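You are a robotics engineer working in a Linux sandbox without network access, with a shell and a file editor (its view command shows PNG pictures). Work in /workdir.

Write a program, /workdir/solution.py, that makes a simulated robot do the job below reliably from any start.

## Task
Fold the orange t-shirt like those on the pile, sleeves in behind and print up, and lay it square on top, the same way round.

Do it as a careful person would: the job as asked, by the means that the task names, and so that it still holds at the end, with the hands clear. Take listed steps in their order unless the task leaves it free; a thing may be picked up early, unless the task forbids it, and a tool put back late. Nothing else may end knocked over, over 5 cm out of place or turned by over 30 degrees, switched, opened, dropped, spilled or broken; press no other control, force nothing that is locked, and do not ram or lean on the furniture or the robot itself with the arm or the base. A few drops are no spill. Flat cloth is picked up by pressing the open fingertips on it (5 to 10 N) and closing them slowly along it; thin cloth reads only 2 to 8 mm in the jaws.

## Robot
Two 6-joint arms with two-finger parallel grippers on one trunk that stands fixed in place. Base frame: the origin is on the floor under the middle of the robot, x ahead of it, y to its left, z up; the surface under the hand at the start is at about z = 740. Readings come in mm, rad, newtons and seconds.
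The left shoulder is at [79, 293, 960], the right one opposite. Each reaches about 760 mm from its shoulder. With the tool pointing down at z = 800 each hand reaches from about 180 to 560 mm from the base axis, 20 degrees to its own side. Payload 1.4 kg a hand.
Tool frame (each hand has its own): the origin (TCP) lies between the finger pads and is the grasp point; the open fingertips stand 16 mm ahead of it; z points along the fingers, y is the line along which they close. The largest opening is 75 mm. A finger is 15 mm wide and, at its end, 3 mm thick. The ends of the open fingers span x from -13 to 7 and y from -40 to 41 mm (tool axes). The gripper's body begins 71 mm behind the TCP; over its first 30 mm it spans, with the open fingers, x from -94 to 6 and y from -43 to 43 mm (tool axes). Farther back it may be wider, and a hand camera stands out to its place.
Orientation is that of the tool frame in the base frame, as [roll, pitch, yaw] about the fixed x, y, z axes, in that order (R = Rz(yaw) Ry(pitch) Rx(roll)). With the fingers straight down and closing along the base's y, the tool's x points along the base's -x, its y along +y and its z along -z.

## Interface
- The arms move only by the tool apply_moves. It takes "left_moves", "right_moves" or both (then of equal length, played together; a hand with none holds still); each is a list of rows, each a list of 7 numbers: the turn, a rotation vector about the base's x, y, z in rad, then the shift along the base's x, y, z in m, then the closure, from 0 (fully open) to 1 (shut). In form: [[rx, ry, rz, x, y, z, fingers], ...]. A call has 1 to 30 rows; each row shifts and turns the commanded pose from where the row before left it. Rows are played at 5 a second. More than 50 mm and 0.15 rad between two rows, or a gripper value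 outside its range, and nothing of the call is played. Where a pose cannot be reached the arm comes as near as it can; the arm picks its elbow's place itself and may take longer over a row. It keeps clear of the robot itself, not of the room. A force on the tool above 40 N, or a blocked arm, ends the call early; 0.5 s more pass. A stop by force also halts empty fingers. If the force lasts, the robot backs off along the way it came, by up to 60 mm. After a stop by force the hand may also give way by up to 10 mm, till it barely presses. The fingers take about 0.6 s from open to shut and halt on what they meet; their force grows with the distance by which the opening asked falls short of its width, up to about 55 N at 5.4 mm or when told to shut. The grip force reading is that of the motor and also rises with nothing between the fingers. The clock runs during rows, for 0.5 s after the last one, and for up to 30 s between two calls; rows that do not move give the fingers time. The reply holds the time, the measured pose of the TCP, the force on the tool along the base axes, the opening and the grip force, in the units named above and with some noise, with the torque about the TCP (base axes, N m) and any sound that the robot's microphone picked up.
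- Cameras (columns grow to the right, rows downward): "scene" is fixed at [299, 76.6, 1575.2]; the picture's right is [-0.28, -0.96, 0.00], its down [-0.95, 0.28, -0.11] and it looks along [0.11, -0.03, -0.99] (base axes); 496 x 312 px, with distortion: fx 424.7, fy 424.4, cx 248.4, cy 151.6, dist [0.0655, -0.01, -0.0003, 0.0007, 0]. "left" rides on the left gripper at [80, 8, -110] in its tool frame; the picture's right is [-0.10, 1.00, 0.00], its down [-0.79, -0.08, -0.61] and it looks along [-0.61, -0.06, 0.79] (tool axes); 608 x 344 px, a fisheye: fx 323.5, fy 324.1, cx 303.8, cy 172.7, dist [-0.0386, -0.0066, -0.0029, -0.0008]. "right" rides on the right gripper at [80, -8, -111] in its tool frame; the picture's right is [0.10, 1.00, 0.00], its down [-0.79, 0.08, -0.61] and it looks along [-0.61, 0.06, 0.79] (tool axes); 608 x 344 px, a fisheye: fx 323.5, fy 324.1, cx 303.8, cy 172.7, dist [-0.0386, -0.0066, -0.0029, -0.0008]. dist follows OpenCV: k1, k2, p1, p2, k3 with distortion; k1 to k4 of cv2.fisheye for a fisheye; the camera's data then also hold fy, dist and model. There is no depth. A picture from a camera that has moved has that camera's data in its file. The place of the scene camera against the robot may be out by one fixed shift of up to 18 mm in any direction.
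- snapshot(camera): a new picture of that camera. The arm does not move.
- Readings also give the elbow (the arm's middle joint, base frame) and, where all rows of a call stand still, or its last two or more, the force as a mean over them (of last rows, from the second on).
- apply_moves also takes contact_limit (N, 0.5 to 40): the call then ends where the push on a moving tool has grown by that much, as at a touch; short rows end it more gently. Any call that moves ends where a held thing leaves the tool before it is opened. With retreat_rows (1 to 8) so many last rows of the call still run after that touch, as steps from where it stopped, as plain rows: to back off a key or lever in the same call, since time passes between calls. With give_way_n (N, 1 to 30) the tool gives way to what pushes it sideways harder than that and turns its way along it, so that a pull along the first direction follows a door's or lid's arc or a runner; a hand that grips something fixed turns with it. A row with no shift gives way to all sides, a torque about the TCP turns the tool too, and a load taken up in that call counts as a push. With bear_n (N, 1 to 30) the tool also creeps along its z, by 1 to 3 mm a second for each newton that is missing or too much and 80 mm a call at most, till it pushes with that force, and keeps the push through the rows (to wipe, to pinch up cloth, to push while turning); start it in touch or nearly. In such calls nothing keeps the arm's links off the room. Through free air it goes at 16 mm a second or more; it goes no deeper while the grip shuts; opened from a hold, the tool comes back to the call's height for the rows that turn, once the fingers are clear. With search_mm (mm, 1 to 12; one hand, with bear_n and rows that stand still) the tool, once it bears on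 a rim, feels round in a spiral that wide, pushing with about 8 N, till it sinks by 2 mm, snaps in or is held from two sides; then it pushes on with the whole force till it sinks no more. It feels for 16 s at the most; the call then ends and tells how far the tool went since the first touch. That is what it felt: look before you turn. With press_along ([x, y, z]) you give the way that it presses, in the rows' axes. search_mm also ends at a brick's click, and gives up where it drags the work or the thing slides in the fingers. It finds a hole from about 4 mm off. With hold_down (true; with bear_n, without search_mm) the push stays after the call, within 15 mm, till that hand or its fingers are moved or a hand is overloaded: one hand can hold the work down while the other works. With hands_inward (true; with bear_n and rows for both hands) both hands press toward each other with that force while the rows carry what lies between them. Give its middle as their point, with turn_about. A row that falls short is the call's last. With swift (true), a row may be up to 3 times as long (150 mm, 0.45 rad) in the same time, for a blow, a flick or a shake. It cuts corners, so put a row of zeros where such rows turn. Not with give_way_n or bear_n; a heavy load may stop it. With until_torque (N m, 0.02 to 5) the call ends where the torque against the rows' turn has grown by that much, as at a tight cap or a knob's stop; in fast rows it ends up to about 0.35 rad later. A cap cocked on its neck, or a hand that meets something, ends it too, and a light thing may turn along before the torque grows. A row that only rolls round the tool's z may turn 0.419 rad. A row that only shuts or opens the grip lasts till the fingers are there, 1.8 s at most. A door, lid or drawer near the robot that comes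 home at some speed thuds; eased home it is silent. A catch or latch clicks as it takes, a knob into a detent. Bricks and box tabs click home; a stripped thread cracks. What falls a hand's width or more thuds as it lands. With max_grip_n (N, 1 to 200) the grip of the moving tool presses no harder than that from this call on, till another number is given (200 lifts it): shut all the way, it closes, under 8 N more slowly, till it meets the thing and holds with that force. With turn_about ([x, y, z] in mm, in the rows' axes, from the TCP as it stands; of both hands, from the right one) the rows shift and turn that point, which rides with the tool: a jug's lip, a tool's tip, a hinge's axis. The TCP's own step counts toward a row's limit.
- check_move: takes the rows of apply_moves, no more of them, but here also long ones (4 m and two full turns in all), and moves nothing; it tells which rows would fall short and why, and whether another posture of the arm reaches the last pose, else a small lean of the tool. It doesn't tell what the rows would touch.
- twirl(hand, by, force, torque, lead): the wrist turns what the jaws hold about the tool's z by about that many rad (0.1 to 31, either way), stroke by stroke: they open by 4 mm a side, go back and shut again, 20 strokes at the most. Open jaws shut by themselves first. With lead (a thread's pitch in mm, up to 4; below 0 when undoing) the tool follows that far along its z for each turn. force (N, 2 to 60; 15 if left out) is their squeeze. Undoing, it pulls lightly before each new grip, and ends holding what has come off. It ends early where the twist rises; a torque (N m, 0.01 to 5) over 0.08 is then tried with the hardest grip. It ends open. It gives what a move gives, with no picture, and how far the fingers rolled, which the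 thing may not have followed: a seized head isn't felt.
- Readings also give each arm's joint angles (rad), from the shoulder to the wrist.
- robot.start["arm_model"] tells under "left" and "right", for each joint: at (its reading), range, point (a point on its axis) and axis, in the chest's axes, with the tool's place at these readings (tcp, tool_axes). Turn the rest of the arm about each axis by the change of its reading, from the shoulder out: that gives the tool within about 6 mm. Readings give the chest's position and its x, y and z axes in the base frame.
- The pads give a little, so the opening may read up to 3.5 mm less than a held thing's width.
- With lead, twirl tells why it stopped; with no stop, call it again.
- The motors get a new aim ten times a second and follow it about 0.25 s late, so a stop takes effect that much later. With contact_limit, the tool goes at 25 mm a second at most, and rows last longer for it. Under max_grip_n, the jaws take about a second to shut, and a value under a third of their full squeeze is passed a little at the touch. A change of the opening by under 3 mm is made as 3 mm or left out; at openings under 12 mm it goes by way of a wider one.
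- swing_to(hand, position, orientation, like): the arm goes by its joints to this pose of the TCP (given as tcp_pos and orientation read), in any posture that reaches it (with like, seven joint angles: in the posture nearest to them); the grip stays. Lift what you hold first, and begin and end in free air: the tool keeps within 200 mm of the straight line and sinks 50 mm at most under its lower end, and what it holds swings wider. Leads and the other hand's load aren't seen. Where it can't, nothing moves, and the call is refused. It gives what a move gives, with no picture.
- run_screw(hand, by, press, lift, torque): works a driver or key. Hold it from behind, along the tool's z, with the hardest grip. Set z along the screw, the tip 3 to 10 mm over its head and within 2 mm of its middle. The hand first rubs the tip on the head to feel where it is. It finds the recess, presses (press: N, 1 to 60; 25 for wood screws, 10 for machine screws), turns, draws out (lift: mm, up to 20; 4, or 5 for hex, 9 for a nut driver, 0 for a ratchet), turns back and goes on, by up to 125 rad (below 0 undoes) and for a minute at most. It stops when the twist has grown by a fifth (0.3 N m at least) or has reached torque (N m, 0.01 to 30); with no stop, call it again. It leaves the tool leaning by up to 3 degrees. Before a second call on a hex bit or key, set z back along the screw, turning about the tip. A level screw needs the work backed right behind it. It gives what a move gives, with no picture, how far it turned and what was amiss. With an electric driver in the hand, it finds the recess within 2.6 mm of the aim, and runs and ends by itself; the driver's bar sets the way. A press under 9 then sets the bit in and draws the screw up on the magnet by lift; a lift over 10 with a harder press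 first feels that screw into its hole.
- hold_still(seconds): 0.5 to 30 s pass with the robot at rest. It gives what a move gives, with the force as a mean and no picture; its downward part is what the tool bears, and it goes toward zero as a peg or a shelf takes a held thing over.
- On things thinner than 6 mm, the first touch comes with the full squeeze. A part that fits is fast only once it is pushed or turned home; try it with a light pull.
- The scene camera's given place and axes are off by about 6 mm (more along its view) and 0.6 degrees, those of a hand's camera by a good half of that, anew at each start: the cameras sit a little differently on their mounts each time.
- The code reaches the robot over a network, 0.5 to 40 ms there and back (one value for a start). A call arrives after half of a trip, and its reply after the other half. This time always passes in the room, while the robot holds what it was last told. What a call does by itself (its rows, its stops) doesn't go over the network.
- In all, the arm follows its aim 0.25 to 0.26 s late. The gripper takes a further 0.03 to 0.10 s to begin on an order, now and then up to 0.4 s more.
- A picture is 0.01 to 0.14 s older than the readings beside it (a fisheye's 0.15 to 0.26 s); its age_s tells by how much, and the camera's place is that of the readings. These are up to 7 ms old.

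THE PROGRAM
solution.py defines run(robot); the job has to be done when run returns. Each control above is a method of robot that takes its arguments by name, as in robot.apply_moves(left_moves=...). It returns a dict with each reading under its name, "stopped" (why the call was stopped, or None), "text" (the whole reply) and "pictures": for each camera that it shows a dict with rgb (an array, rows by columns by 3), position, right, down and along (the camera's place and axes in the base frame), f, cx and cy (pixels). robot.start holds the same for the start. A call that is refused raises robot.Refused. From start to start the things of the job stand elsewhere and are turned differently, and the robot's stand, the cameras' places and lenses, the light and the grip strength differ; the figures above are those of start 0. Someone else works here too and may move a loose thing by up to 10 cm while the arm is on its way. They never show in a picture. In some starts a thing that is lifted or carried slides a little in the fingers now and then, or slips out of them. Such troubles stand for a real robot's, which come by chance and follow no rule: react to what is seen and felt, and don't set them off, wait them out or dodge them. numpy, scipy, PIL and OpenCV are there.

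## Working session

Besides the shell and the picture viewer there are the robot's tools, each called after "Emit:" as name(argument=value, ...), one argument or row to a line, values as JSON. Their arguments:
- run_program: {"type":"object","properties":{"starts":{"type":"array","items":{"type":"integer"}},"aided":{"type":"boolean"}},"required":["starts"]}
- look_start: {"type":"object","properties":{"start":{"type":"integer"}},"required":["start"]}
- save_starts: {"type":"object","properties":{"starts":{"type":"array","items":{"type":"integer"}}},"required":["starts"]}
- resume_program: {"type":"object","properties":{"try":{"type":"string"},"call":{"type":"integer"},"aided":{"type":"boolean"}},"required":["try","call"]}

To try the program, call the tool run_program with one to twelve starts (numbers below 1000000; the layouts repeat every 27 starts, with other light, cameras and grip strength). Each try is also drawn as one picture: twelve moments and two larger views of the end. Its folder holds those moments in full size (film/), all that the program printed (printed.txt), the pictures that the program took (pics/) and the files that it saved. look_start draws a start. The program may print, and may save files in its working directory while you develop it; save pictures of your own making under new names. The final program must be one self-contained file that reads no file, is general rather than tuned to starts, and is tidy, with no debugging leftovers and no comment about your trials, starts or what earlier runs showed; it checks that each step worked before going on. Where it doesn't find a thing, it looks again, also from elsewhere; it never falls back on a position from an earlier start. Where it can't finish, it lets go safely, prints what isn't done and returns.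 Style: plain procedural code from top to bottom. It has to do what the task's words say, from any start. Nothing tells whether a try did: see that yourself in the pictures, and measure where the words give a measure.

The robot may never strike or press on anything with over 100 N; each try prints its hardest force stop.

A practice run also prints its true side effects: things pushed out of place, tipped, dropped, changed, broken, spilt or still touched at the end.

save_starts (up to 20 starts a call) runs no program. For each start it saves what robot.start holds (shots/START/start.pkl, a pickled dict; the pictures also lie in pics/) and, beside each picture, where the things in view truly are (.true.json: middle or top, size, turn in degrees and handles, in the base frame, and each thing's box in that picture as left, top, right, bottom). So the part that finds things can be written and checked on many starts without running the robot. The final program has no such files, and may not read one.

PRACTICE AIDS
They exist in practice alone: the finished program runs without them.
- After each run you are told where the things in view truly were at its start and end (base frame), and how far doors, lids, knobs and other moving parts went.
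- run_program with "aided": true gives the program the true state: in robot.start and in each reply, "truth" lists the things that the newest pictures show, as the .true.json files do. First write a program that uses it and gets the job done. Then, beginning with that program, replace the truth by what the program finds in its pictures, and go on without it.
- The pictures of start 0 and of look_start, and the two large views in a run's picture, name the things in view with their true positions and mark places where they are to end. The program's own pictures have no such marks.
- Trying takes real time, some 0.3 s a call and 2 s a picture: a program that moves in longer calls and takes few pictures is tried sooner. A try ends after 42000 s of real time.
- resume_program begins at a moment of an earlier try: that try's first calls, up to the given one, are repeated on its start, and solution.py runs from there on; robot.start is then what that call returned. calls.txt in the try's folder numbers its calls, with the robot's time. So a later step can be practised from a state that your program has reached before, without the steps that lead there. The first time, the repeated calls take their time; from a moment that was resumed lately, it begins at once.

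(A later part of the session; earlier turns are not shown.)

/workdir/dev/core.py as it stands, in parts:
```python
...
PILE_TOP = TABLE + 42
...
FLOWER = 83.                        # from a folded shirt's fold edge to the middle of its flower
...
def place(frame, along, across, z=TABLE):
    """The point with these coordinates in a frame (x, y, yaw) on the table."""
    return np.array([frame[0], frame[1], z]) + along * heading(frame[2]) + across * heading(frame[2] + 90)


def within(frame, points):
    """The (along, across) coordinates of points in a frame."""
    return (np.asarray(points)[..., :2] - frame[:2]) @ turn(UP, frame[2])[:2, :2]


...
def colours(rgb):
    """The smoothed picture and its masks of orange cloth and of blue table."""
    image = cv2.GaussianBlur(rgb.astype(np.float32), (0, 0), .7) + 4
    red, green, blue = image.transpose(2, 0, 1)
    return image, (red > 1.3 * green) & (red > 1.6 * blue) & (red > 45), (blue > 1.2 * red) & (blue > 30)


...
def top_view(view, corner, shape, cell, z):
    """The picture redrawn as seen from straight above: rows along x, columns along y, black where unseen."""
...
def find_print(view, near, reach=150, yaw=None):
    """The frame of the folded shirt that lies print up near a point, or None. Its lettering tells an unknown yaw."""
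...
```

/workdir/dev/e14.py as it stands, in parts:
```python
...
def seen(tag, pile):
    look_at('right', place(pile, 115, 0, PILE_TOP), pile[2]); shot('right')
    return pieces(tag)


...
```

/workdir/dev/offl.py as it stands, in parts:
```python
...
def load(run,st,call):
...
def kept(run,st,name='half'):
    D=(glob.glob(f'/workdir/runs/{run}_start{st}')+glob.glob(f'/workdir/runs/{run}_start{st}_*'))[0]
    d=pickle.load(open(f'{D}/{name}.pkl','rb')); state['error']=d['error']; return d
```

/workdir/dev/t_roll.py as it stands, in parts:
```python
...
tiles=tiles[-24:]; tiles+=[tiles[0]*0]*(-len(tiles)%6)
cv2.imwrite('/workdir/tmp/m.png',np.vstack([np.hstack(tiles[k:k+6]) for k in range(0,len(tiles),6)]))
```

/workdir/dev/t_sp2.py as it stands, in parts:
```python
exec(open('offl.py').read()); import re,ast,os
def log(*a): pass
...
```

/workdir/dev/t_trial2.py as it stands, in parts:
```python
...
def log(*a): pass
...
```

```bash
cd /workdir/runs; awk '/STEP putting/{f=1} f' 051_start519/log.txt | grep -E "shove|touch_down|PILE" | cut -c1-120 | sed -n '38,100p'; ls 051_start519 051_start519/film
```

```text
 c302 shove t=379/4661 |r [ 312 -303  868] e=[ 2 -6 -2] re=0 tilt=40 op=75.0
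 c303 shove t=380/4663 |r [ 311 -295  783] e=[1 2 3] re=0 tilt=40 op=75.0
 c304 shove t=381/4665 |r [ 311 -296  756] e=[1 1 1] re=0 tilt=40 op=75.0
 c305 touch_down t=383/4668 |r [ 312 -296  746] e=[  0   0 -10] re=0 tilt=40 op=75.0
 c306 touch_down t=384/4671 |r [ 312 -296  746] e=[0 0 0] re=0 tilt=40 op=75.0
 c307 shove t=385/4680 |r [ 321 -323  747] e=[ 2  5 -4] re=1 tilt=39 op=75.0
 c308 shove t=386/4699 |r [ 321 -327  747] e=[ 5 42 -2] re=7 tilt=39 op=75.0
PILE error -4 66 -14.8
 c318 shove t=399/4767 |r [ 308 -305  868] e=[-3 -6 -2] re=1 tilt=40 op=75.0
 c319 shove t=400/4769 |r [ 317 -297  784] e=[7 2 4] re=1 tilt=40 op=75.0
 c320 shove t=401/4770 |r [ 312 -300  756] e=[2 0 1] re=1 tilt=40 op=75.0
 c321 touch_down t=402/4773 |r [ 312 -300  746] e=[  0   0 -10] re=0 tilt=40 op=75.0
 c322 touch_down t=404/4775 |r [ 312 -300  746] e=[0 1 0] re=0 tilt=40 op=75.0
 c323 shove t=405/4783 |r [ 319 -324  747] e=[ 0  6 -4] re=1 tilt=40 op=75.0
 c324 shove t=406/4805 |r [ 318 -338  747] e=[ 2 33 -2] re=6 tilt=39 op=75.0
PILE error -6 58 -19.0
 c334 shove t=419/4872 |r [ 319 -305  867] e=[ 1 -1 -3] re=1 tilt=40 op=75.0
 c335 shove t=420/4873 |r [ 322 -304  785] e=[4 0 5] re=1 tilt=40 op=75.0
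 c336 shove t=420/4875 |r [ 317 -305  755] e=[-1 -1  0] re=0 tilt=40 op=75.0
 c337 touch_down t=422/4878 |r [ 318 -305  746] e=[ 1  0 -9] re=0 tilt=40 op=75.0
 c338 touch_down t=423/4881 |r [ 318 -305  746] e=[0 0 0] re=0 tilt=40 op=75.0
 c339 shove t=424/4883 |r [ 320 -310  747] e=[-4 25 -5] re=2 tilt=39 op=75.0
PILE error -5 59 -20.3
 c349 shove t=438/4906 |r [ 321 -309  873] e=[ 1 -6  3] re=0 tilt=40 op=75.0
 c350 shove t=439/4909 |r [ 326 -299  781] e=[6 4 1] re=1 tilt=40 op=75.0
 c351 shove t=440/4910 |r [ 320 -302  755] e=[0 0 0] re=1 tilt=40 op=75.0
 c352 touch_down t=441/4912 |r [ 320 -303  746] e=[ 0 -1 -9] re=0 tilt=40 op=75.0
 c353 touch_down t=443/4915 |r [ 320 -303  746] e=[0 0 0] re=0 tilt=40 op=75.0
 c354 shove t=444/4925 |r [ 326 -320  746] e=[ 0 14 -5] re=2 tilt=38 op=75.0
PILE error -6 57 -20.1
 c366 shove t=459/4978 |r [ 322 -309  868] e=[ 3 -5 -2] re=1 tilt=40 op=75.0
 c367 shove t=460/4980 |r [ 323 -299  784] e=[4 5 4] re=0 tilt=40 op=75.0
 c368 shove t=461/4981 |r [ 321 -302  755] e=[2 2 0] re=1 tilt=40 op=75.0
 c369 touch_down t=463/4983 |r [ 321 -303  746] e=[ 1 -1 -9] re=0 tilt=40 op=75.0
 c370 touch_down t=464/4985 |r [ 322 -303  746] e=[0 0 0] re=0 tilt=40 op=75.0
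 c371 shove t=465/4993 |r [ 329 -326  746] e=[ 4  9 -5] re=2 tilt=38 op=75.0
 c372 shove t=467/5017 |r [ 317 -382  748] e=[ 3 -7  0] re=2 tilt=42 op=75.0
 c373 shove t=468/5036 |r [ 316 -390  748] e=[-2 20 -1] re=3 tilt=40 op=75.0
PILE error -21 9 -13.7
PILE now in seen frame [ 5. -3.] 11.6 771.0
051_start519:
calls.txt
film
film.png
final.png
half.pkl
halfway.pkl
halfway.png
hang.pkl
laid.png
log.txt
packet.png
pics
printed.txt
seq.png
sides.pkl
solution.py
step1.png
step2.png
strip.png
trial.pkl
trial.png
turned.pkl
turned.png

051_start519/film:
00_0s.png
01_38s.png
02_63s.png
03_92s.png
04_122s.png
05_159s.png
06_225s.png
07_264s.png
08_313s.png
09_369s.png
10_433s.png
11_499s.png
```

View /workdir/runs/051_start519/film.png

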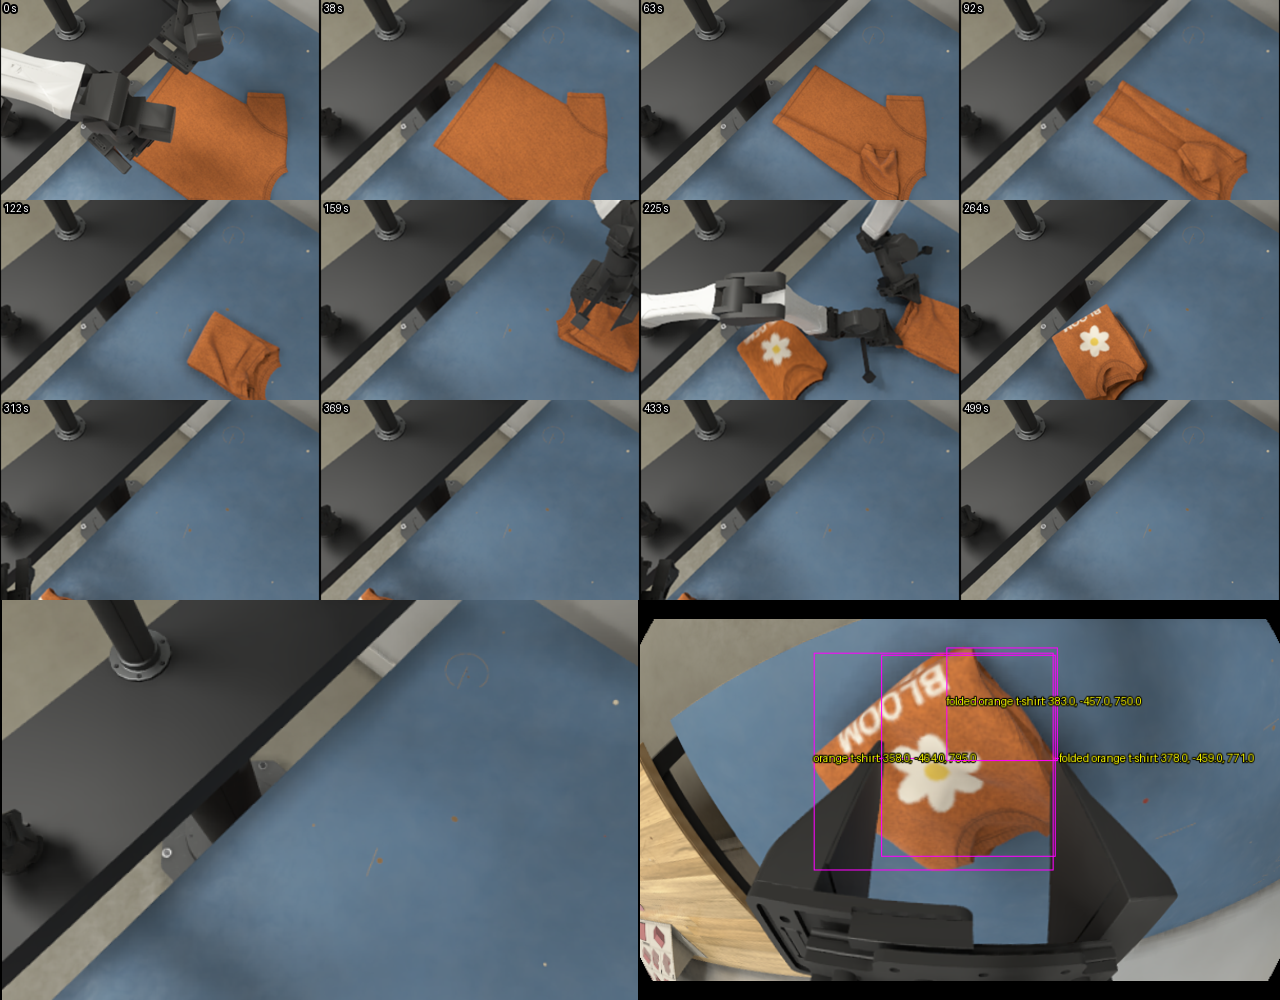

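```bash
cd /workdir/dev; cat > t_skew.py <<'E'
import sys,re,ast,glob,pickle,numpy as np
np.set_printoptions(precision=0,suppress=True,linewidth=200)
def fr(p,o,yaw):
    a=np.radians(yaw); return (np.array(p,float)[...,:2]-o[:2])@np.array([[np.cos(a),-np.sin(a)],[np.sin(a),np.cos(a)]])
def sk(c):
    c=c[np.argsort(c[:,0])]; n=c[:2][np.argsort(c[:2,1])]; f=c[2:][np.argsort(c[2:,1])]
    return -np.degrees(np.arctan2(n[1,0]-n[0,0],n[1,1]-n[0,1])), n[:,1].mean(), f[:,1].mean(), n[:,0].mean()
rows=[]
for run in sys.argv[1:]:
  for D in sorted(glob.glob(f'/workdir/runs/{run}_start*')):
    X=open(D+'/log.txt').read()
    if 'KEEP hang' not in X or 'TRIAL' not in X: continue
    d=pickle.load(open(D+'/trial.pkl','rb')); pile=d['pile']; seen=d['frame']; pin=d['pinches']
    pre,post=X.rsplit('KEEP hang',1); post=post.split('STEP putting')[0]
    t=ast.literal_eval(re.findall(r'TRIAL (.*)',pre)[-1])
    tr=np.array(re.findall(r'pinch \[(.*?)\]',pre)[-1].split(),float)
    P=[ast.literal_eval(l[4:]) for l in post.split('\n') if l.startswith('TOP')][0]
    T=[ast.literal_eval(l) for l in post.split('\n') if l.startswith('{')]
    H=[ast.literal_eval(l) for l in pre.split('\n') if l.startswith('{')][-1]
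    if not P or not t: continue
    py=P['yaw']+90; a=np.radians(py); o=np.array(P['centre'][:2])-114*np.array([np.cos(a),np.sin(a)])
    s0=sk(fr(t['corners'],seen,seen[2])); s1=sk(fr(T[0]['corners'],o,py)); s2=sk(fr(T[-1]['corners'],o,py))
    hc=np.array(H['corners']); low=hc[np.argsort(hc[:,2])[:2]]; lw=fr(low,o,py); k=np.argsort(lw[:,1]); 
    rows.append((py,f"{D[-12:]} L{re.search('LAYOUT (.*)',X)[1]:5} pile {py:4.0f} est{pile[2]-py:4.1f} | trial dir {tr[2]:4.0f} seen{seen[2]-tr[2]:5.1f} true-seen{s0[0]:5.1f} {s0[1]:3.0f} | pinch L{np.array(pin['left'])} R{np.array(pin['right'])} | hang R{lw[k[0]]} L{lw[k[1]]} dz(L-R){low[k[1],2]-low[k[0],2]:4.0f} | laid {s1[0]:5.1f} y{s1[1]:3.0f} {s1[2]:3.0f} x{s1[3]:3.0f} | end {s2[0]:5.1f} y{s2[1]:3.0f} {s2[2]:3.0f}"))
for r in sorted(rows): print(r[1])
E
python3 t_skew.py 049 050 051
```

```text
049_start438 L6 0   pile  -30 est 1.0 | trial dir   15 seen -0.1 true-seen  0.8   9 | pinch L[152.  58.] R[164. -58.] | hang R[-21. -96.] L[ 9. 93.] dz(L-R)  11 | laid  -4.7 y 10   4 x  9 | end -12.6 y 35   2
049_start440 L8 0   pile  -30 est 0.8 | trial dir   14 seen -1.8 true-seen -2.1   9 | pinch L[148.  51.] R[165. -70.] | hang R[-33. -86.] L[15. 98.] dz(L-R)  -5 | laid  -7.1 y 21   9 x  4 | end  -5.1 y 21  10
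049_start436 L4 0   pile  -24 est 0.9 | trial dir    4 seen -9.3 true-seen  1.0   0 | pinch L[139.  60.] R[164. -60.] | hang R[-26. -85.] L[ 16. 103.] dz(L-R)  21 | laid  -4.2 y 11  -1 x  1 | end -15.6 y 31 -17
049_start607 L13 0  pile  -14 est 1.0 | trial dir   12 seen  7.3 true-seen  1.4  -0 | pinch L[171.  68.] R[168. -53.] | hang R[-15. -90.] L[10. 99.] dz(L-R)  -7 | laid   5.2 y -3   2 x -2 | end   3.7 y -3   1
051_start521 L8 0   pile  -14 est 1.4 | trial dir   18 seen  2.2 true-seen -1.0   0 | pinch L[150.  63.] R[153. -69.] | hang R[  6. -85.] L[-36. -81.] dz(L-R) -22 | laid  -7.5 y 10  -4 x -1 | end  -5.4 y  6  -7
050_start494 L8 0   pile  -10 est 1.1 | trial dir    4 seen  3.0 true-seen  0.3  -5 | pinch L[175.  64.] R[170. -65.] | hang R[  14. -104.] L[ -20. -103.] dz(L-R) -28 | laid   4.5 y-12   3 x  2 | end   6.1 y-13  11
051_start519 L6 0   pile   -9 est 0.5 | trial dir   15 seen  3.1 true-seen  3.1   4 | pinch L[151.  59.] R[151. -70.] | hang R[-29. -77.] L[-35. 101.] dz(L-R)   5 | laid  -1.7 y  6   1 x-15 | end  -8.0 y 21  -7
049_start441 L9 0   pile   -8 est 1.6 | trial dir   12 seen  0.7 true-seen  1.0   4 | pinch L[171.  72.] R[175. -60.] | hang R[-14. -86.] L[ 21. 105.] dz(L-R)  29 | laid   1.4 y  8  13 x 15 | end   5.0 y  1  16
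050_start467 L8 0   pile   -6 est 1.1 | trial dir    7 seen  2.6 true-seen -1.5  -5 | pinch L[154.  63.] R[155. -77.] | hang R[ -15. -106.] L[  12. -104.] dz(L-R)   9 | laid  -0.9 y -6   7 x 16 | end   0.6 y -7  10
050_start634 L13 0  pile   -6 est 1.0 | trial dir   10 seen  0.8 true-seen  0.4   0 | pinch L[143.  63.] R[144. -68.] | hang R[-30. -91.] L[15. 95.] dz(L-R)   9 | laid  -0.0 y  2   0 x -5 | end  -0.1 y  3   3
050_start463 L4 0   pile   -5 est 1.0 | trial dir   20 seen  4.6 true-seen -1.6   1 | pinch L[167.  71.] R[164. -68.] | hang R[-19. -97.] L[-13.  92.] dz(L-R)  -7 | laid  -0.7 y -8   7 x 16 | end   0.5 y -9  12
050_start465 L6 0   pile   -5 est 0.7 | trial dir    2 seen  0.5 true-seen -0.7  -2 | pinch L[177.  64.] R[179. -69.] | hang R[ -18. -120.] L[  13. -118.] dz(L-R)   8 | laid   2.3 y-16  -3 x -5 | end  -0.2 y -9  -7
051_start517 L4 0   pile   -5 est 1.1 | trial dir   14 seen  1.8 true-seen -0.2   2 | pinch L[154.  69.] R[155. -70.] | hang R[-27. -90.] L[-15.  98.] dz(L-R) -15 | laid  -5.4 y  6   1 x -2 | end  -1.7 y  2   2
051_start518 L5 0   pile   -5 est 0.2 | trial dir    9 seen  2.2 true-seen  1.8   0 | pinch L[159.  62.] R[166. -73.] | hang R[-40. -77.] L[-43. 101.] dz(L-R)   2 | laid  -5.1 y 16  -5 x-12 | end  -8.7 y 26  -9
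050_start464 L5 0   pile   -4 est 1.4 | trial dir   10 seen  5.1 true-seen -0.5   2 | pinch L[161.  66.] R[160. -76.] | hang R[ -14. -101.] L[ 7. 91.] dz(L-R)  -1 | laid   0.4 y -3   1 x -1 | end   1.3 y -3   4
050_start490 L4 0   pile   -4 est 1.8 | trial dir   10 seen  0.8 true-seen -1.5  -2 | pinch L[161.  55.] R[161. -82.] | hang R[  11. -107.] L[ -18. -106.] dz(L-R)  -9 | laid   0.0 y -8   2 x 12 | end  -0.3 y -8   2
050_start492 L6 0   pile    0 est 0.0 | trial dir   14 seen  1.3 true-seen  6.7   0 | pinch L[173.  66.] R[186. -68.] | hang R[ -11. -102.] L[-43.  82.] dz(L-R) -27 | laid   5.7 y -2  14 x 14 | end   3.0 y  7  20
050_start468 L9 0   pile    2 est 1.2 | trial dir   11 seen  6.3 true-seen  0.3  -4 | pinch L[160.  69.] R[154. -79.] | hang R[ -23. -104.] L[   5. -104.] dz(L-R)  26 | laid   1.1 y -1   6 x  1 | end   1.7 y -1  10
051_start522 L9 0   pile    2 est 0.9 | trial dir    9 seen  4.0 true-seen  0.5  -4 | pinch L[162.  56.] R[160. -82.] | hang R[-35. -93.] L[  1. -92.] dz(L-R)  24 | laid  -1.7 y  7   2 x-13 | end   6.8 y -5  17
051_start514 L1 0   pile   11 est 1.1 | trial dir    9 seen  6.6 true-seen  2.3   1 | pinch L[168.  62.] R[163. -75.] | hang R[-21. -93.] L[-15.  96.] dz(L-R)   8 | laid  -0.7 y  2   2 x  0 | end  -2.2 y  4   4
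049_start433 L1 0   pile   12 est 2.0 | trial dir    5 seen -4.8 true-seen  4.2  12 | pinch L[167.  79.] R[180. -46.] | hang R[ -6. -97.] L[28. 90.] dz(L-R)  -2 | laid   3.6 y  0  12 x  8 | end   6.0 y  1   9
049_start439 L7 0   pile   13 est 1.2 | trial dir   18 seen  5.7 true-seen  2.6   2 | pinch L[174.  73.] R[173. -50.] | hang R[-25. -98.] L[-25.  90.] dz(L-R)  -4 | laid   1.4 y -9  -5 x  6 | end   1.9 y-12   2
051_start513 L0 0   pile   18 est 1.5 | trial dir    7 seen -2.0 true-seen  0.1  -4 | pinch L[147.  73.] R[151. -67.] | hang R[-26. -97.] L[-30.  90.] dz(L-R) -13 | laid  -2.9 y -2  -1 x -3 | end   2.4 y -9   4
051_start520 L7 0   pile   18 est-0.0 | trial dir   12 seen  5.8 true-seen  0.2   6 | pinch L[161.  70.] R[153. -75.] | hang R[-22. -85.] L[ 16. -85.] dz(L-R)  11 | laid  -1.3 y  5  -1 x -1 | end  -1.7 y  6  -3
049_start432 L0 0   pile   20 est 0.8 | trial dir   19 seen  2.1 true-seen  0.7   3 | pinch L[157.  70.] R[163. -77.] | hang R[-23. -97.] L[33. 86.] dz(L-R)   8 | laid  -1.5 y -4  -3 x  7 | end  -1.5 y -4  -7
049_start442 L10 0  pile   21 est 1.4 | trial dir    4 seen -4.9 true-seen  1.2   9 | pinch L[144.  80.] R[158. -53.] | hang R[-23. -86.] L[23. 90.] dz(L-R)  17 | laid   0.9 y -0  -5 x  7 | end   1.1 y  0  -2
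049_start435 L3 0   pile   27 est 0.6 | trial dir    0 seen  3.7 true-seen  2.4   5 | pinch L[145.  37.] R[148. -48.] | hang R[74. 85.] L[46. 98.] dz(L-R) -18 | laid -21.1 y 23 -13 x 35 | end -22.6 y 26 -26
051_start516 L3 0   pile   27 est-0.0 | trial dir    9 seen -0.0 true-seen  1.7  -6 | pinch L[152.  64.] R[163. -63.] | hang R[-32. -82.] L[-23. 104.] dz(L-R) -11 | laid  -2.3 y  5   1 x -8 | end   1.1 y  2   4
050_start462 L3 0   pile   31 est 0.4 | trial dir   13 seen  4.4 true-seen -1.0   1 | pinch L[160.  63.] R[152. -76.] | hang R[-26. -83.] L[-22.  85.] dz(L-R)  18 | laid   3.3 y -4   8 x -2 | end   4.2 y -5  19
051_start515 L2 0   pile   36 est 3.5 | trial dir    9 seen  3.5 true-seen  1.5   3 | pinch L[167.  63.] R[164. -74.] | hang R[-50. -97.] L[-44. 102.] dz(L-R)   1 | laid   1.7 y -1  -1 x -3 | end   1.7 y -1   5
050_start461 L2 0   pile   37 est 0.5 | trial dir   14 seen 10.0 true-seen  0.9   6 | pinch L[149.  52.] R[137. -84.] | hang R[-26. -98.] L[ 10. -96.] dz(L-R)  11 | laid   3.3 y-10   3 x  5 | end   2.5 y -9   9
049_start443 L11 0  pile   38 est 0.9 | trial dir    5 seen  1.3 true-seen  1.3   5 | pinch L[167.  63.] R[170. -56.] | hang R[ -37. -107.] L[-10.  79.] dz(L-R) -14 | laid  -2.2 y-12  -7 x  5 | end  -0.5 y-13  -6
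051_start524 L11 0  pile   38 est 0.3 | trial dir   12 seen -5.6 true-seen  1.8   3 | pinch L[155.  73.] R[171. -56.] | hang R[-52. -65.] L[ -6. 105.] dz(L-R)   4 | laid  -5.0 y  3   1 x  6 | end  -1.1 y -4  -2
049_start444 L12 0  pile   39 est 0.4 | trial dir   12 seen  5.4 true-seen  1.3   6 | pinch L[163.  70.] R[157. -59.] | hang R[-33. -94.] L[24. 74.] dz(L-R)   4 | laid  -1.0 y-11  -7 x  3 | end  -1.1 y-11  -1
050_start471 L12 0  pile   39 est 1.0 | trial dir    7 seen-15.0 true-seen-23.7  10 | pinch L[141.  79.] R[181. -44.] | hang R[-86.  17.] L[73. 68.] dz(L-R)  80 | laid   5.1 y 11   9 x-69 | end   5.1 y 10  14
051_start525 L12 0  pile   39 est 0.2 | trial dir    4 seen-11.9 true-seen  2.0   3 | pinch L[133.  71.] R[166. -69.] | hang R[-27. -77.] L[ 27. 104.] dz(L-R) -12 | laid  -7.7 y 17   1 x -4 | end  -6.3 y 14  -5
```

```bash
cd /workdir/dev; cat offl.py; cat > t_yaw.py <<'E'
exec(open('offl.py').read()); import re,ast,os
def petals(view, near, z):
    corner, cell = near[:2] - 70, 1.
    t=top_view(view, corner, (141, 141), cell, z)
    image, cloth, table = colours(t)
    holes,count=ndimage.label(ndimage.binary_fill_holes(cloth)&~cloth)
    k=holes[70,70]
    if not k: return np.nan,t
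    p=np.argwhere(holes==k).astype(float); p-=p.mean(0)
    c=p[:,0]+1j*p[:,1]
    return np.degrees(np.angle((c**6/(abs(c)+1e-9)**5).sum()))/6,t
tiles=[]
for run in sys.argv[1:]:
  for D in sorted(glob.glob(f'/workdir/runs/{run}_start*')):
    st=D.split('start')[-1]; X=open(D+'/log.txt').read()
    if 'KEEP hang' not in X: continue
    d=kept(run,st,'hang'); pile=d['pile']; post=X.split('KEEP hang')[-1].split('STEP putting')[0]
    P=[ast.literal_eval(l[4:]) for l in post.split('\n') if l.startswith('TOP')][0]; tp=np.r_[P['centre'][:2],P['yaw']+90]
    L=post.split('\n'); out=[]
    for i,l in enumerate(L):
        if l.startswith('STROKE'):
            c=int(re.findall(r' c(\d+) park',L[i-1])[0])+1; T=ast.literal_eval(L[i+1]); v=load(run,st,c)
            f=find_print(v,place(pile,FLOWER,0,PILE_TOP+27),60,pile[2]); fl=place(f,FLOWER,0)
            a,t=petals(v,fl,PILE_TOP+27); a=(a-pile[2]-30+30)%60-30
            g=find_print(v,place(pile,FLOWER,0,PILE_TOP+27),60)
            cc=within(tp,np.array(T['corners'])); cc=cc[np.argsort(cc[:,0])]; n=cc[:2][np.argsort(cc[:2,1])]; ff=cc[2:]
            s=-np.degrees(np.arctan2(n[1,0]-n[0,0],n[1,1]-n[0,1])); s2=np.degrees(np.arctan2(ff[:,1].mean()-n[:,1].mean(),195))
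            out.append(f'[fold {s:5.1f} axis {s2:5.1f} | petals {a:5.1f} letters {g[2]-pile[2]:5.1f}]')
    t=top_view(v,fl[:2]-150,(300,300),1,PILE_TOP+27); t=cv2.warpAffine(t,cv2.getRotationMatrix2D((150,150),-pile[2],1),(300,300))[::-1,::-1,::-1].copy(); cv2.putText(t,st,(3,15),0,.6,(0,255,255),2); tiles.append(t)
    print(st,*out)
tiles+=[tiles[0]*0]*(-len(tiles)%6)
cv2.imwrite('/workdir/tmp/m.png',np.vstack([np.hstack(tiles[k:k+6]) for k in range(0,len(tiles),6)]))
E
sed -i 's/import re,ast,os/import re,ast,os,glob/' t_yaw.py; python3 t_yaw.py 051
```

```text
import glob,json,numpy as np,cv2,sys,pickle
for f in ('devhead.py','core.py','grasp.py'): exec(open('/workdir/dev/'+f).read())
def log(*a): print(*a)
def load(run,st,call):
    D=(glob.glob(f'/workdir/runs/{run}_start{st}')+glob.glob(f'/workdir/runs/{run}_start{st}_*'))[0]
    calls=[int(l.split()[0]) for l in open(D+'/calls.txt') if 'snapshot' in l]; pics=[p for p in sorted(glob.glob(D+'/pics/*.png')) if '/000_' not in p]
    calls=calls[len(calls)-len(pics):]; f=pics[calls.index(call) if call>0 else call]
    v=json.load(open(f[:-4]+'.json')); v['rgb']=cv2.imread(f)[...,::-1].copy(); v['camera']=cam=f[:-4].split('_')[-1]; state['tints']={cam:[]}; v['rgb']=balanced(cam,v['rgb']); v['axes']=np.array([v['right'],v['down'],v['along']]).T; v['position']=np.array(v['position'])
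    px,o=cloth_edges(v['rgb']); v['edge'],v['next']=rays(v,px),rays(v,px+o[:,::-1]*[-1,1])
    if cam in SIDE:
        s=SIDE[cam]; M=np.array([[-.1*s,1,0],[-.79,-.08*s,-.61],[-.61,-.06*s,.79]]).T; U,_,V=np.linalg.svd(v['axes']@M.T); R=U@V
        v['posture']=joints(cam,v['position']-R@[80,8*s,-110]+R@TIP,R)
    return v
def kept(run,st,name='half'):
    D=(glob.glob(f'/workdir/runs/{run}_start{st}')+glob.glob(f'/workdir/runs/{run}_start{st}_*'))[0]
    d=pickle.load(open(f'{D}/{name}.pkl','rb')); state['error']=d['error']; return d
513 [fold   0.3 axis   1.8 | petals   2.3 letters   3.5] [fold   2.4 axis   4.1 | petals   3.8 letters   6.7]
514 [fold  -1.6 axis   0.1 | petals  -1.9 letters  -3.3] [fold  -2.2 axis  -0.0 | petals  -1.8 letters  -3.4]
515 [fold   1.7 axis   1.7 | petals  -2.3 letters  -2.6]
516 [fold  -1.9 axis   0.0 | petals   0.9 letters  -4.3] [fold  -1.9 axis  -1.5 | petals   1.5 letters  -0.4] [fold  -1.9 axis  -1.2 | petals   2.0 letters   0.8] [fold   1.1 axis   0.8 | petals   3.5 letters   1.5]
517 [fold  -4.7 axis  -2.0 | petals  -3.7 letters  -0.2] [fold  -3.5 axis  -1.4 | petals  -1.7 letters  -1.2] [fold  -1.7 axis   0.0 | petals  -0.6 letters  -1.9]
518 [fold  -5.4 axis  -7.5 | petals  -5.5 letters  -3.8] [fold  -6.4 axis  -8.4 | petals  -7.2 letters  -6.8] [fold  -8.7 axis -10.3 | petals  -8.9 letters  -9.1]
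519 [fold  -5.9 axis  -7.1 | petals  -8.3 letters  -7.9] [fold  -8.0 axis  -8.4 | petals -10.0 letters  -8.3]
520 [fold  -1.0 axis  -3.5 | petals  -0.9 letters  15.5] [fold  -1.5 axis  -3.4 | petals  -1.3 letters  12.4] [fold  -1.7 axis  -2.4 | petals  -1.4 letters   3.6]
521 [fold  -7.0 axis  -5.0 | petals  -4.1 letters   1.9] [fold  -6.8 axis  -5.6 | petals  -4.0 letters  -0.4] [fold  -6.4 axis  -5.5 | petals  -3.4 letters  -0.0] [fold  -6.4 axis  -5.2 | petals  -3.2 letters  -1.2] [fold  -5.4 axis  -3.8 | petals  -1.1 letters  -2.2]
522 [fold   3.7 axis   4.3 | petals   2.9 letters   3.8] [fold   6.8 axis   6.7 | petals   5.6 letters   9.5]
524 [fold  -3.7 axis   0.1 | petals   3.6 letters   1.5] [fold  -1.1 axis   0.7 | petals   6.9 letters   3.3]
525 [fold  -7.3 axis  -8.7 | petals  -2.2 letters  -5.9] [fold  -6.3 axis  -5.6 | petals  -0.9 letters  -0.7]
```

View /workdir/tmp/m.png

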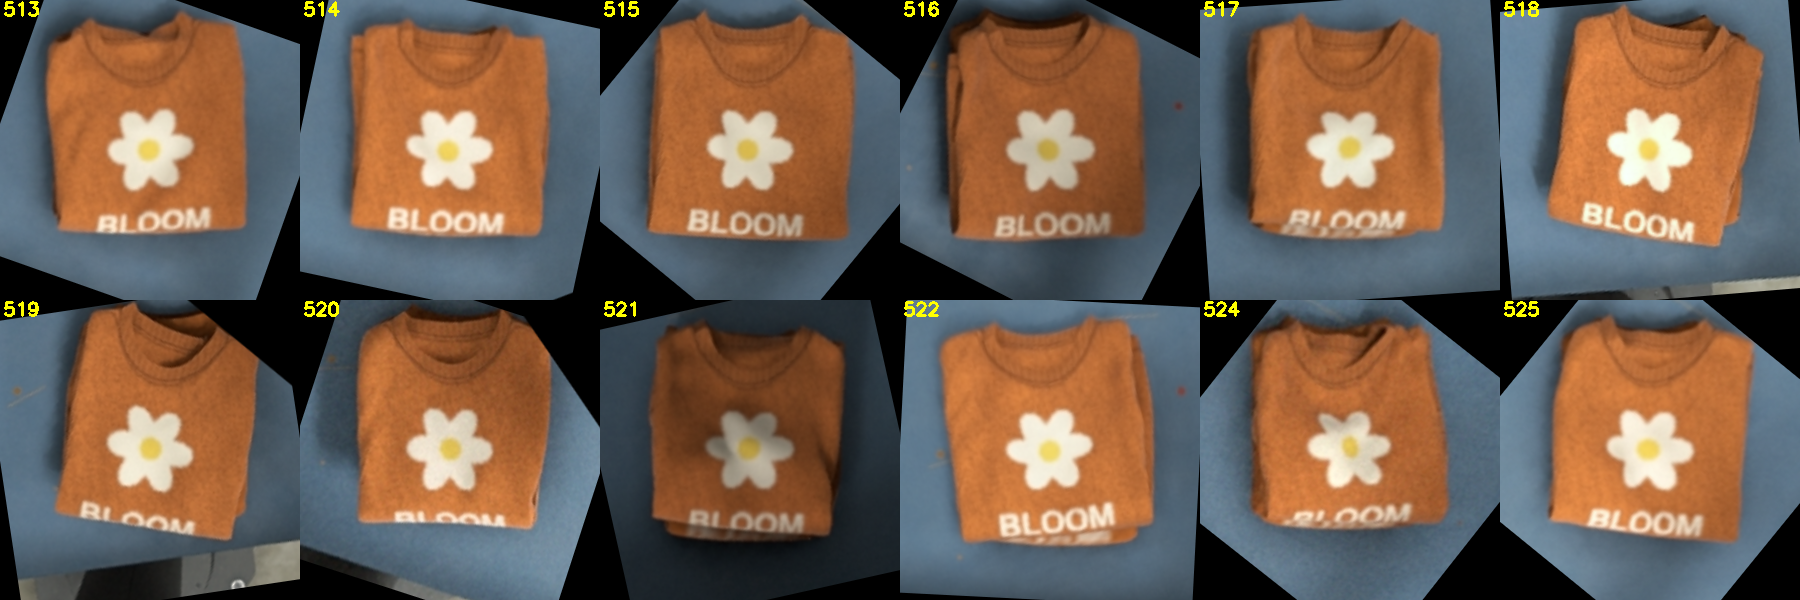

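```bash
cd /workdir/dev; cat t_len.py; python3 t_len.py 050 051; cat t_gap.py; python3 t_gap.py 050 051; grep -h "^{" ../runs/051_start524/log.txt | tail -1;  grep -h "^TOP" ../runs/051_start524/log.txt | tail -1
```

```text
import sys,re,glob,ast,numpy as np
R=[]
for D in sorted(sum([glob.glob(f'/workdir/runs/{r}_start*') for r in sys.argv[1:]],[])):
    X=open(D+'/log.txt').read(); st=D.split('start')[-1]
    if 'KEEP hang' not in X or st in ('435','471'): continue
    lay=int(re.search(r'LAYOUT (\d+)',X)[1])
    h=re.search(r'\nhem (\S+) (\S+) (\S+) (\S+) (\S+) pull (\S+)',X); hem,la,lc,ra,rc,pull=map(float,h.groups())
    M=[np.array(re.findall(r'-?\d+\.?\d*',m),float) for m in re.findall('MEASURE.*',X.split('\npinch')[0])]
    strip=M[0]
    seg=X.split('STEP turning')[1].split('\npinch')[0]
    T=[ast.literal_eval(l) for l in seg.split('\n') if l.startswith('{')]
    def q(t,m):
        a=np.radians(m[2]); w=lambda p:(np.array(p)[...,:2]-m[:2])@np.array([np.cos(a),np.sin(a)])
        c=np.sort(w(t['corners'])); F=c[:2].mean(); o=w(t['own_corners'])
        return w(t['neck'])-F, w(t['neck'])-o[0], w(t['neck'])-o[1]
    a,b=q(T[0],M[1]),q(T[-1],M[-1])
    post=X.split('KEEP hang')[-1].split('STEP putting')[0]
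    t=[ast.literal_eval(l[4:]) for l in post.split('\n') if l.startswith('TOP')][0]; y=np.radians(t['yaw']+90); u=np.array([np.cos(y),np.sin(y)])
    f=[ast.literal_eval(l) for l in post.split('\n') if l.startswith('{')][-1]; fin=np.array(f['neck'][:2])@u-np.sort(np.array(f['corners'])[:,:2]@u)[:2].mean()
    ops=re.findall(r'held \w+ \[.*?\] (\S+)',X.split('STEP laying')[1].split('\npinch')[0])[:2]
    R.append((lay,pull,strip[2],strip[3],hem,(la+ra)/2-hem,M[1][3],a[0],(a[1]+a[2])/2,M[-1][3],b[0],(b[1]+b[2])/2,fin))
    print(f'{st} L{lay:2d} pull {pull:3.0f} yaw {strip[2]:3.0f} strip {strip[3]:.0f} hem {hem:3.0f} tips {la-hem:3.0f} {ra-hem:3.0f} | half {M[1][3]:.0f} true {a[0]:.0f} gap {a[1]:3.0f} {a[2]:3.0f} | turned {M[-1][3]:.0f} true {b[0]:.0f} gap {b[1]:3.0f} {b[2]:3.0f} ops {ops} | final {fin:.0f}')
R=np.array(R); np.set_printoptions(precision=2,suppress=True,linewidth=200)
print('lay pull yaw strip hem tips half true gap turned true gap fin'); print(R.mean(0)); print(R.std(0)); print(np.corrcoef(R.T)[[7,10,12]])
461 L 2 pull  52 yaw  12 strip 423 hem  -6 tips  15  16 | half 206 true 212 gap  36  26 | turned 213 true 210 gap  34  27 ops ['7.6', '6.8'] | final 203
462 L 3 pull  15 yaw  -8 strip 423 hem  -8 tips  15  12 | half 220 true 228 gap  56  66 | turned 233 true 229 gap  60  64 ops ['8.2', '4.3'] | final 216
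463 L 4 pull   0 yaw  -1 strip 425 hem  -7 tips  10  15 | half 208 true 215 gap  37  40 | turned 224 true 215 gap  38  36 ops ['7.8', '8.4'] | final 197
464 L 5 pull  89 yaw   4 strip 420 hem  -3 tips  17  11 | half 201 true 207 gap  24  19 | turned 217 true 208 gap  25  18 ops ['8.4', '8.5'] | final 193
465 L 6 pull  11 yaw   9 strip 428 hem  -3 tips  14  15 | half 209 true 212 gap  30  30 | turned 226 true 212 gap  30  32 ops ['7.6', '5.3'] | final 186
467 L 8 pull   0 yaw  -9 strip 424 hem  -8 tips   6  14 | half 208 true 217 gap  35  44 | turned 229 true 220 gap  39  43 ops ['8.2', '7.3'] | final 203
468 L 9 pull  20 yaw  15 strip 424 hem  -8 tips   8  17 | half 205 true 209 gap  26  12 | turned 213 true 209 gap  21  13 ops ['8.2', '8.2'] | final 194
490 L 4 pull   0 yaw   1 strip 422 hem  -7 tips   9  15 | half 204 true 217 gap  37  41 | turned 227 true 217 gap  36  40 ops ['7.3', '8.4'] | final 206
492 L 6 pull  26 yaw   8 strip 424 hem  -4 tips  16  13 | half 217 true 219 gap  46  50 | turned 225 true 219 gap  42  48 ops ['8.3', '7.3'] | final 210
494 L 8 pull   0 yaw  -8 strip 428 hem  -4 tips  16   7 | half 220 true 223 gap  44  68 | turned 237 true 223 gap  49  66 ops ['8.3', '6.1'] | final 210
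634 L13 pull   0 yaw  14 strip 425 hem  -6 tips   5  12 | half 203 true 206 gap  23  39 | turned 210 true 207 gap  16  31 ops ['8.0', '8.5'] | final 195
513 L 0 pull  69 yaw   8 strip 427 hem  -3 tips  18  13 | half 209 true 213 gap  31  40 | turned 223 true 214 gap  30  43 ops ['7.5', '8.8'] | final 198
514 L 1 pull   1 yaw   1 strip 424 hem  -6 tips  17  15 | half 207 true 213 gap  34  31 | turned 227 true 213 gap  34  30 ops ['8.2', '8.2'] | final 198
515 L 2 pull  47 yaw  10 strip 426 hem  -2 tips  14  16 | half 214 true 216 gap  36  34 | turned 219 true 216 gap  31  36 ops ['7.9', '7.9'] | final 211
516 L 3 pull   2 yaw  -8 strip 427 hem  -4 tips  17  13 | half 215 true 218 gap  40  43 | turned 219 true 218 gap  40  43 ops ['8.1', '7.8'] | final 207
517 L 4 pull   0 yaw  -1 strip 424 hem  -6 tips   7  18 | half 209 true 210 gap  27  35 | turned 219 true 210 gap  27  31 ops ['6.2', '7.2'] | final 196
518 L 5 pull  87 yaw   9 strip 417 hem  -4 tips  22   8 | half 206 true 218 gap  35  51 | turned 225 true 220 gap  36  52 ops ['8.4', '7.4'] | final 207
519 L 6 pull  27 yaw   8 strip 427 hem  -5 tips  18  17 | half 216 true 214 gap  49  47 | turned 222 true 213 gap  46  44 ops ['9.0', '7.5'] | final 195
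520 L 7 pull  68 yaw  -6 strip 418 hem  -7 tips  17  14 | half 200 true 208 gap  33  29 | turned 218 true 209 gap  31  32 ops ['7.4', '7.0'] | final 203
521 L 8 pull   0 yaw  -7 strip 428 hem   1 tips  13   9 | half 206 true 208 gap  29  32 | turned 222 true 209 gap  26  38 ops ['8.2', '8.4'] | final 194
522 L 9 pull  19 yaw  16 strip 424 hem  -5 tips   9  14 | half 204 true 217 gap  39  42 | turned 222 true 217 gap  38  42 ops ['2.4', '7.1'] | final 204
524 L11 pull   0 yaw  -9 strip 426 hem  -5 tips  13  10 | half 208 true 214 gap  35  35 | turned 223 true 217 gap  38  34 ops ['6.0', '8.7'] | final 187
525 L12 pull  35 yaw -11 strip 423 hem  -7 tips  16  10 | half 210 true 213 gap  33  45 | turned 219 true 214 gap  36  42 ops ['4.7', '7.9'] | final 203
lay pull yaw strip hem tips half true gap turned true gap fin
[  5.91  24.68   2.   424.22  -5.12  13.37 208.91 214.06  37.34 222.26 214.69  36.72 200.79]
[ 3.4  29.06  8.76  2.89  2.03  2.1   5.51  5.06  9.53  6.14  5.26 10.05  7.57]
[[-0.25 -0.18 -0.27  0.08 -0.15  0.1   0.74  1.    0.88  0.78  0.98  0.9   0.71]
 [-0.17 -0.16 -0.35  0.03 -0.16  0.03  0.68  0.98  0.87  0.78  1.    0.9   0.68]
 [-0.28  0.13 -0.14 -0.26 -0.17  0.12  0.48  0.71  0.68  0.36  0.68  0.66  1.  ]]
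import subprocess,re,sys,numpy as np
out=subprocess.run(['python3','t_len.py']+sys.argv[1:],capture_output=True,text=True).stdout
R=np.array([list(map(float,m)) for m in re.findall(r'pull +(\S+) yaw +(\S+) strip (\S+) hem +(\S+) tips +(\S+) +(\S+) \| half (\S+) true (\S+) gap +(\S+) +(\S+) \|',out)])
for k,n in (8,'right'),(9,'left'),(7,'true'):
    for cols in [1],[1,0],[1,4,5]:
        A=np.c_[np.ones(len(R)),R[:,cols]]; c=np.linalg.lstsq(A,R[:,k],rcond=None)[0]; print(n,cols,c.round(2),R[:,k].std().round(1),(R[:,k]-A@c).std().round(1))
right [1] [35.85 -0.2 ] 7.8 7.5
right [1, 0] [ 3.638e+01 -1.800e-01 -2.000e-02] 7.8 7.5
right [1, 4, 5] [19.82 -0.24  0.68  0.53] 7.8 7.0
left [1] [40.14 -0.52] 12.6 11.7
left [1, 0] [41.21 -0.47 -0.05] 12.6 11.7
left [1, 4, 5] [56.7  -0.31  0.18 -1.47] 12.6 10.9
true [1] [ 2.1454e+02 -1.6000e-01] 5.1 4.9
true [1, 0] [ 2.1499e+02 -1.4000e-01 -2.0000e-02] 5.1 4.9
true [1, 4, 5] [ 2.1331e+02 -1.3000e-01  2.1000e-01 -1.2000e-01] 5.1 4.8
{'name': 'orange t-shirt', 'centre': [438.0, -347.0, 797.0], 'corners': [[329.0, -416.0, 793.0], [518.0, -454.0, 785.0], [560.0, -300.0, 793.0], [378.0, -244.0, 802.0]], 'top_z': 825.0, 'own_corners': [[512.0, -337.0, 787.0], [508.0, -441.0, 787.0], [464.0, -313.0, 787.0], [402.0, -376.0, 801.0]], 'lies_open': 0.25, 'neck': [537.0, -375.0, 793.0]}
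TOP {'name': 'folded orange t-shirt', 'centre': [417.0, -139.0, 771.0], 'size': [189.0, 229.0, 21.0], 'yaw': -52.0, 'tilt': 0, 'foot_top_z': [761.0, 782.0]}
```

```bash
cd /workdir/dev; cat sheet.py; python3 sheet.py 051 225 'strip;turned:0,0,400,400;trial;laid' 524 521 519 513 515; grep -h "^{" ../runs/051_start5{24,21,19,13,15}/log.txt | grep -o "top_z': [0-9]*" | tr -d '\n' | sed "s/top_z'://g"
```

```text
import sys,glob,os
from PIL import Image, ImageDraw
# sheet.py run height 'name[:x0,y0,x1,y1];...' starts...
run=sys.argv[1]; H=int(sys.argv[2]); specs=sys.argv[3].split(';'); tiles=[]
for st in sys.argv[4:]:
    D=glob.glob(f'/workdir/runs/{run}_start{st}')+glob.glob(f'/workdir/runs/{run}_start{st}_*'); row=[]
    for sp in specs:
        nm,*b=sp.split(':'); f=f'{D[0]}/{nm}.png'
        if not os.path.exists(f): continue
        i=Image.open(f).convert('RGB')
        if b: i=i.crop([int(x) for x in b[0].split(',')])
        i=i.resize((int(i.width*H/i.height),H),Image.LANCZOS); ImageDraw.Draw(i).text((3,3),f'{st} {nm}',fill=(255,255,0)); row.append(i)
    if row: tiles.append(row)
w=max(sum(i.width for i in r) for r in tiles); per=min(len(tiles),max(1,1800//w)); W=Image.new('RGB',(w*per,H*((len(tiles)+per-1)//per)))
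for k,r in enumerate(tiles):
    x=w*(k%per)
    for i in r: W.paste(i,(x,H*(k//per))); x+=i.width
W.save('/workdir/tmp/m.png')
 763 770 798 779 781 781 781 1024 844 829 826 825 825 825 766 775 806 779 781 781 781 1020 842 828 819 819 819 819 818 818 819 771 769 797 780 778 777 777 1015 842 822 821 821 821 819 768 773 800 777 776 776 776 1029 850 830 817 818 818 818 765 766 797 782 782 780 780 1036 856 820 811 811 812
```

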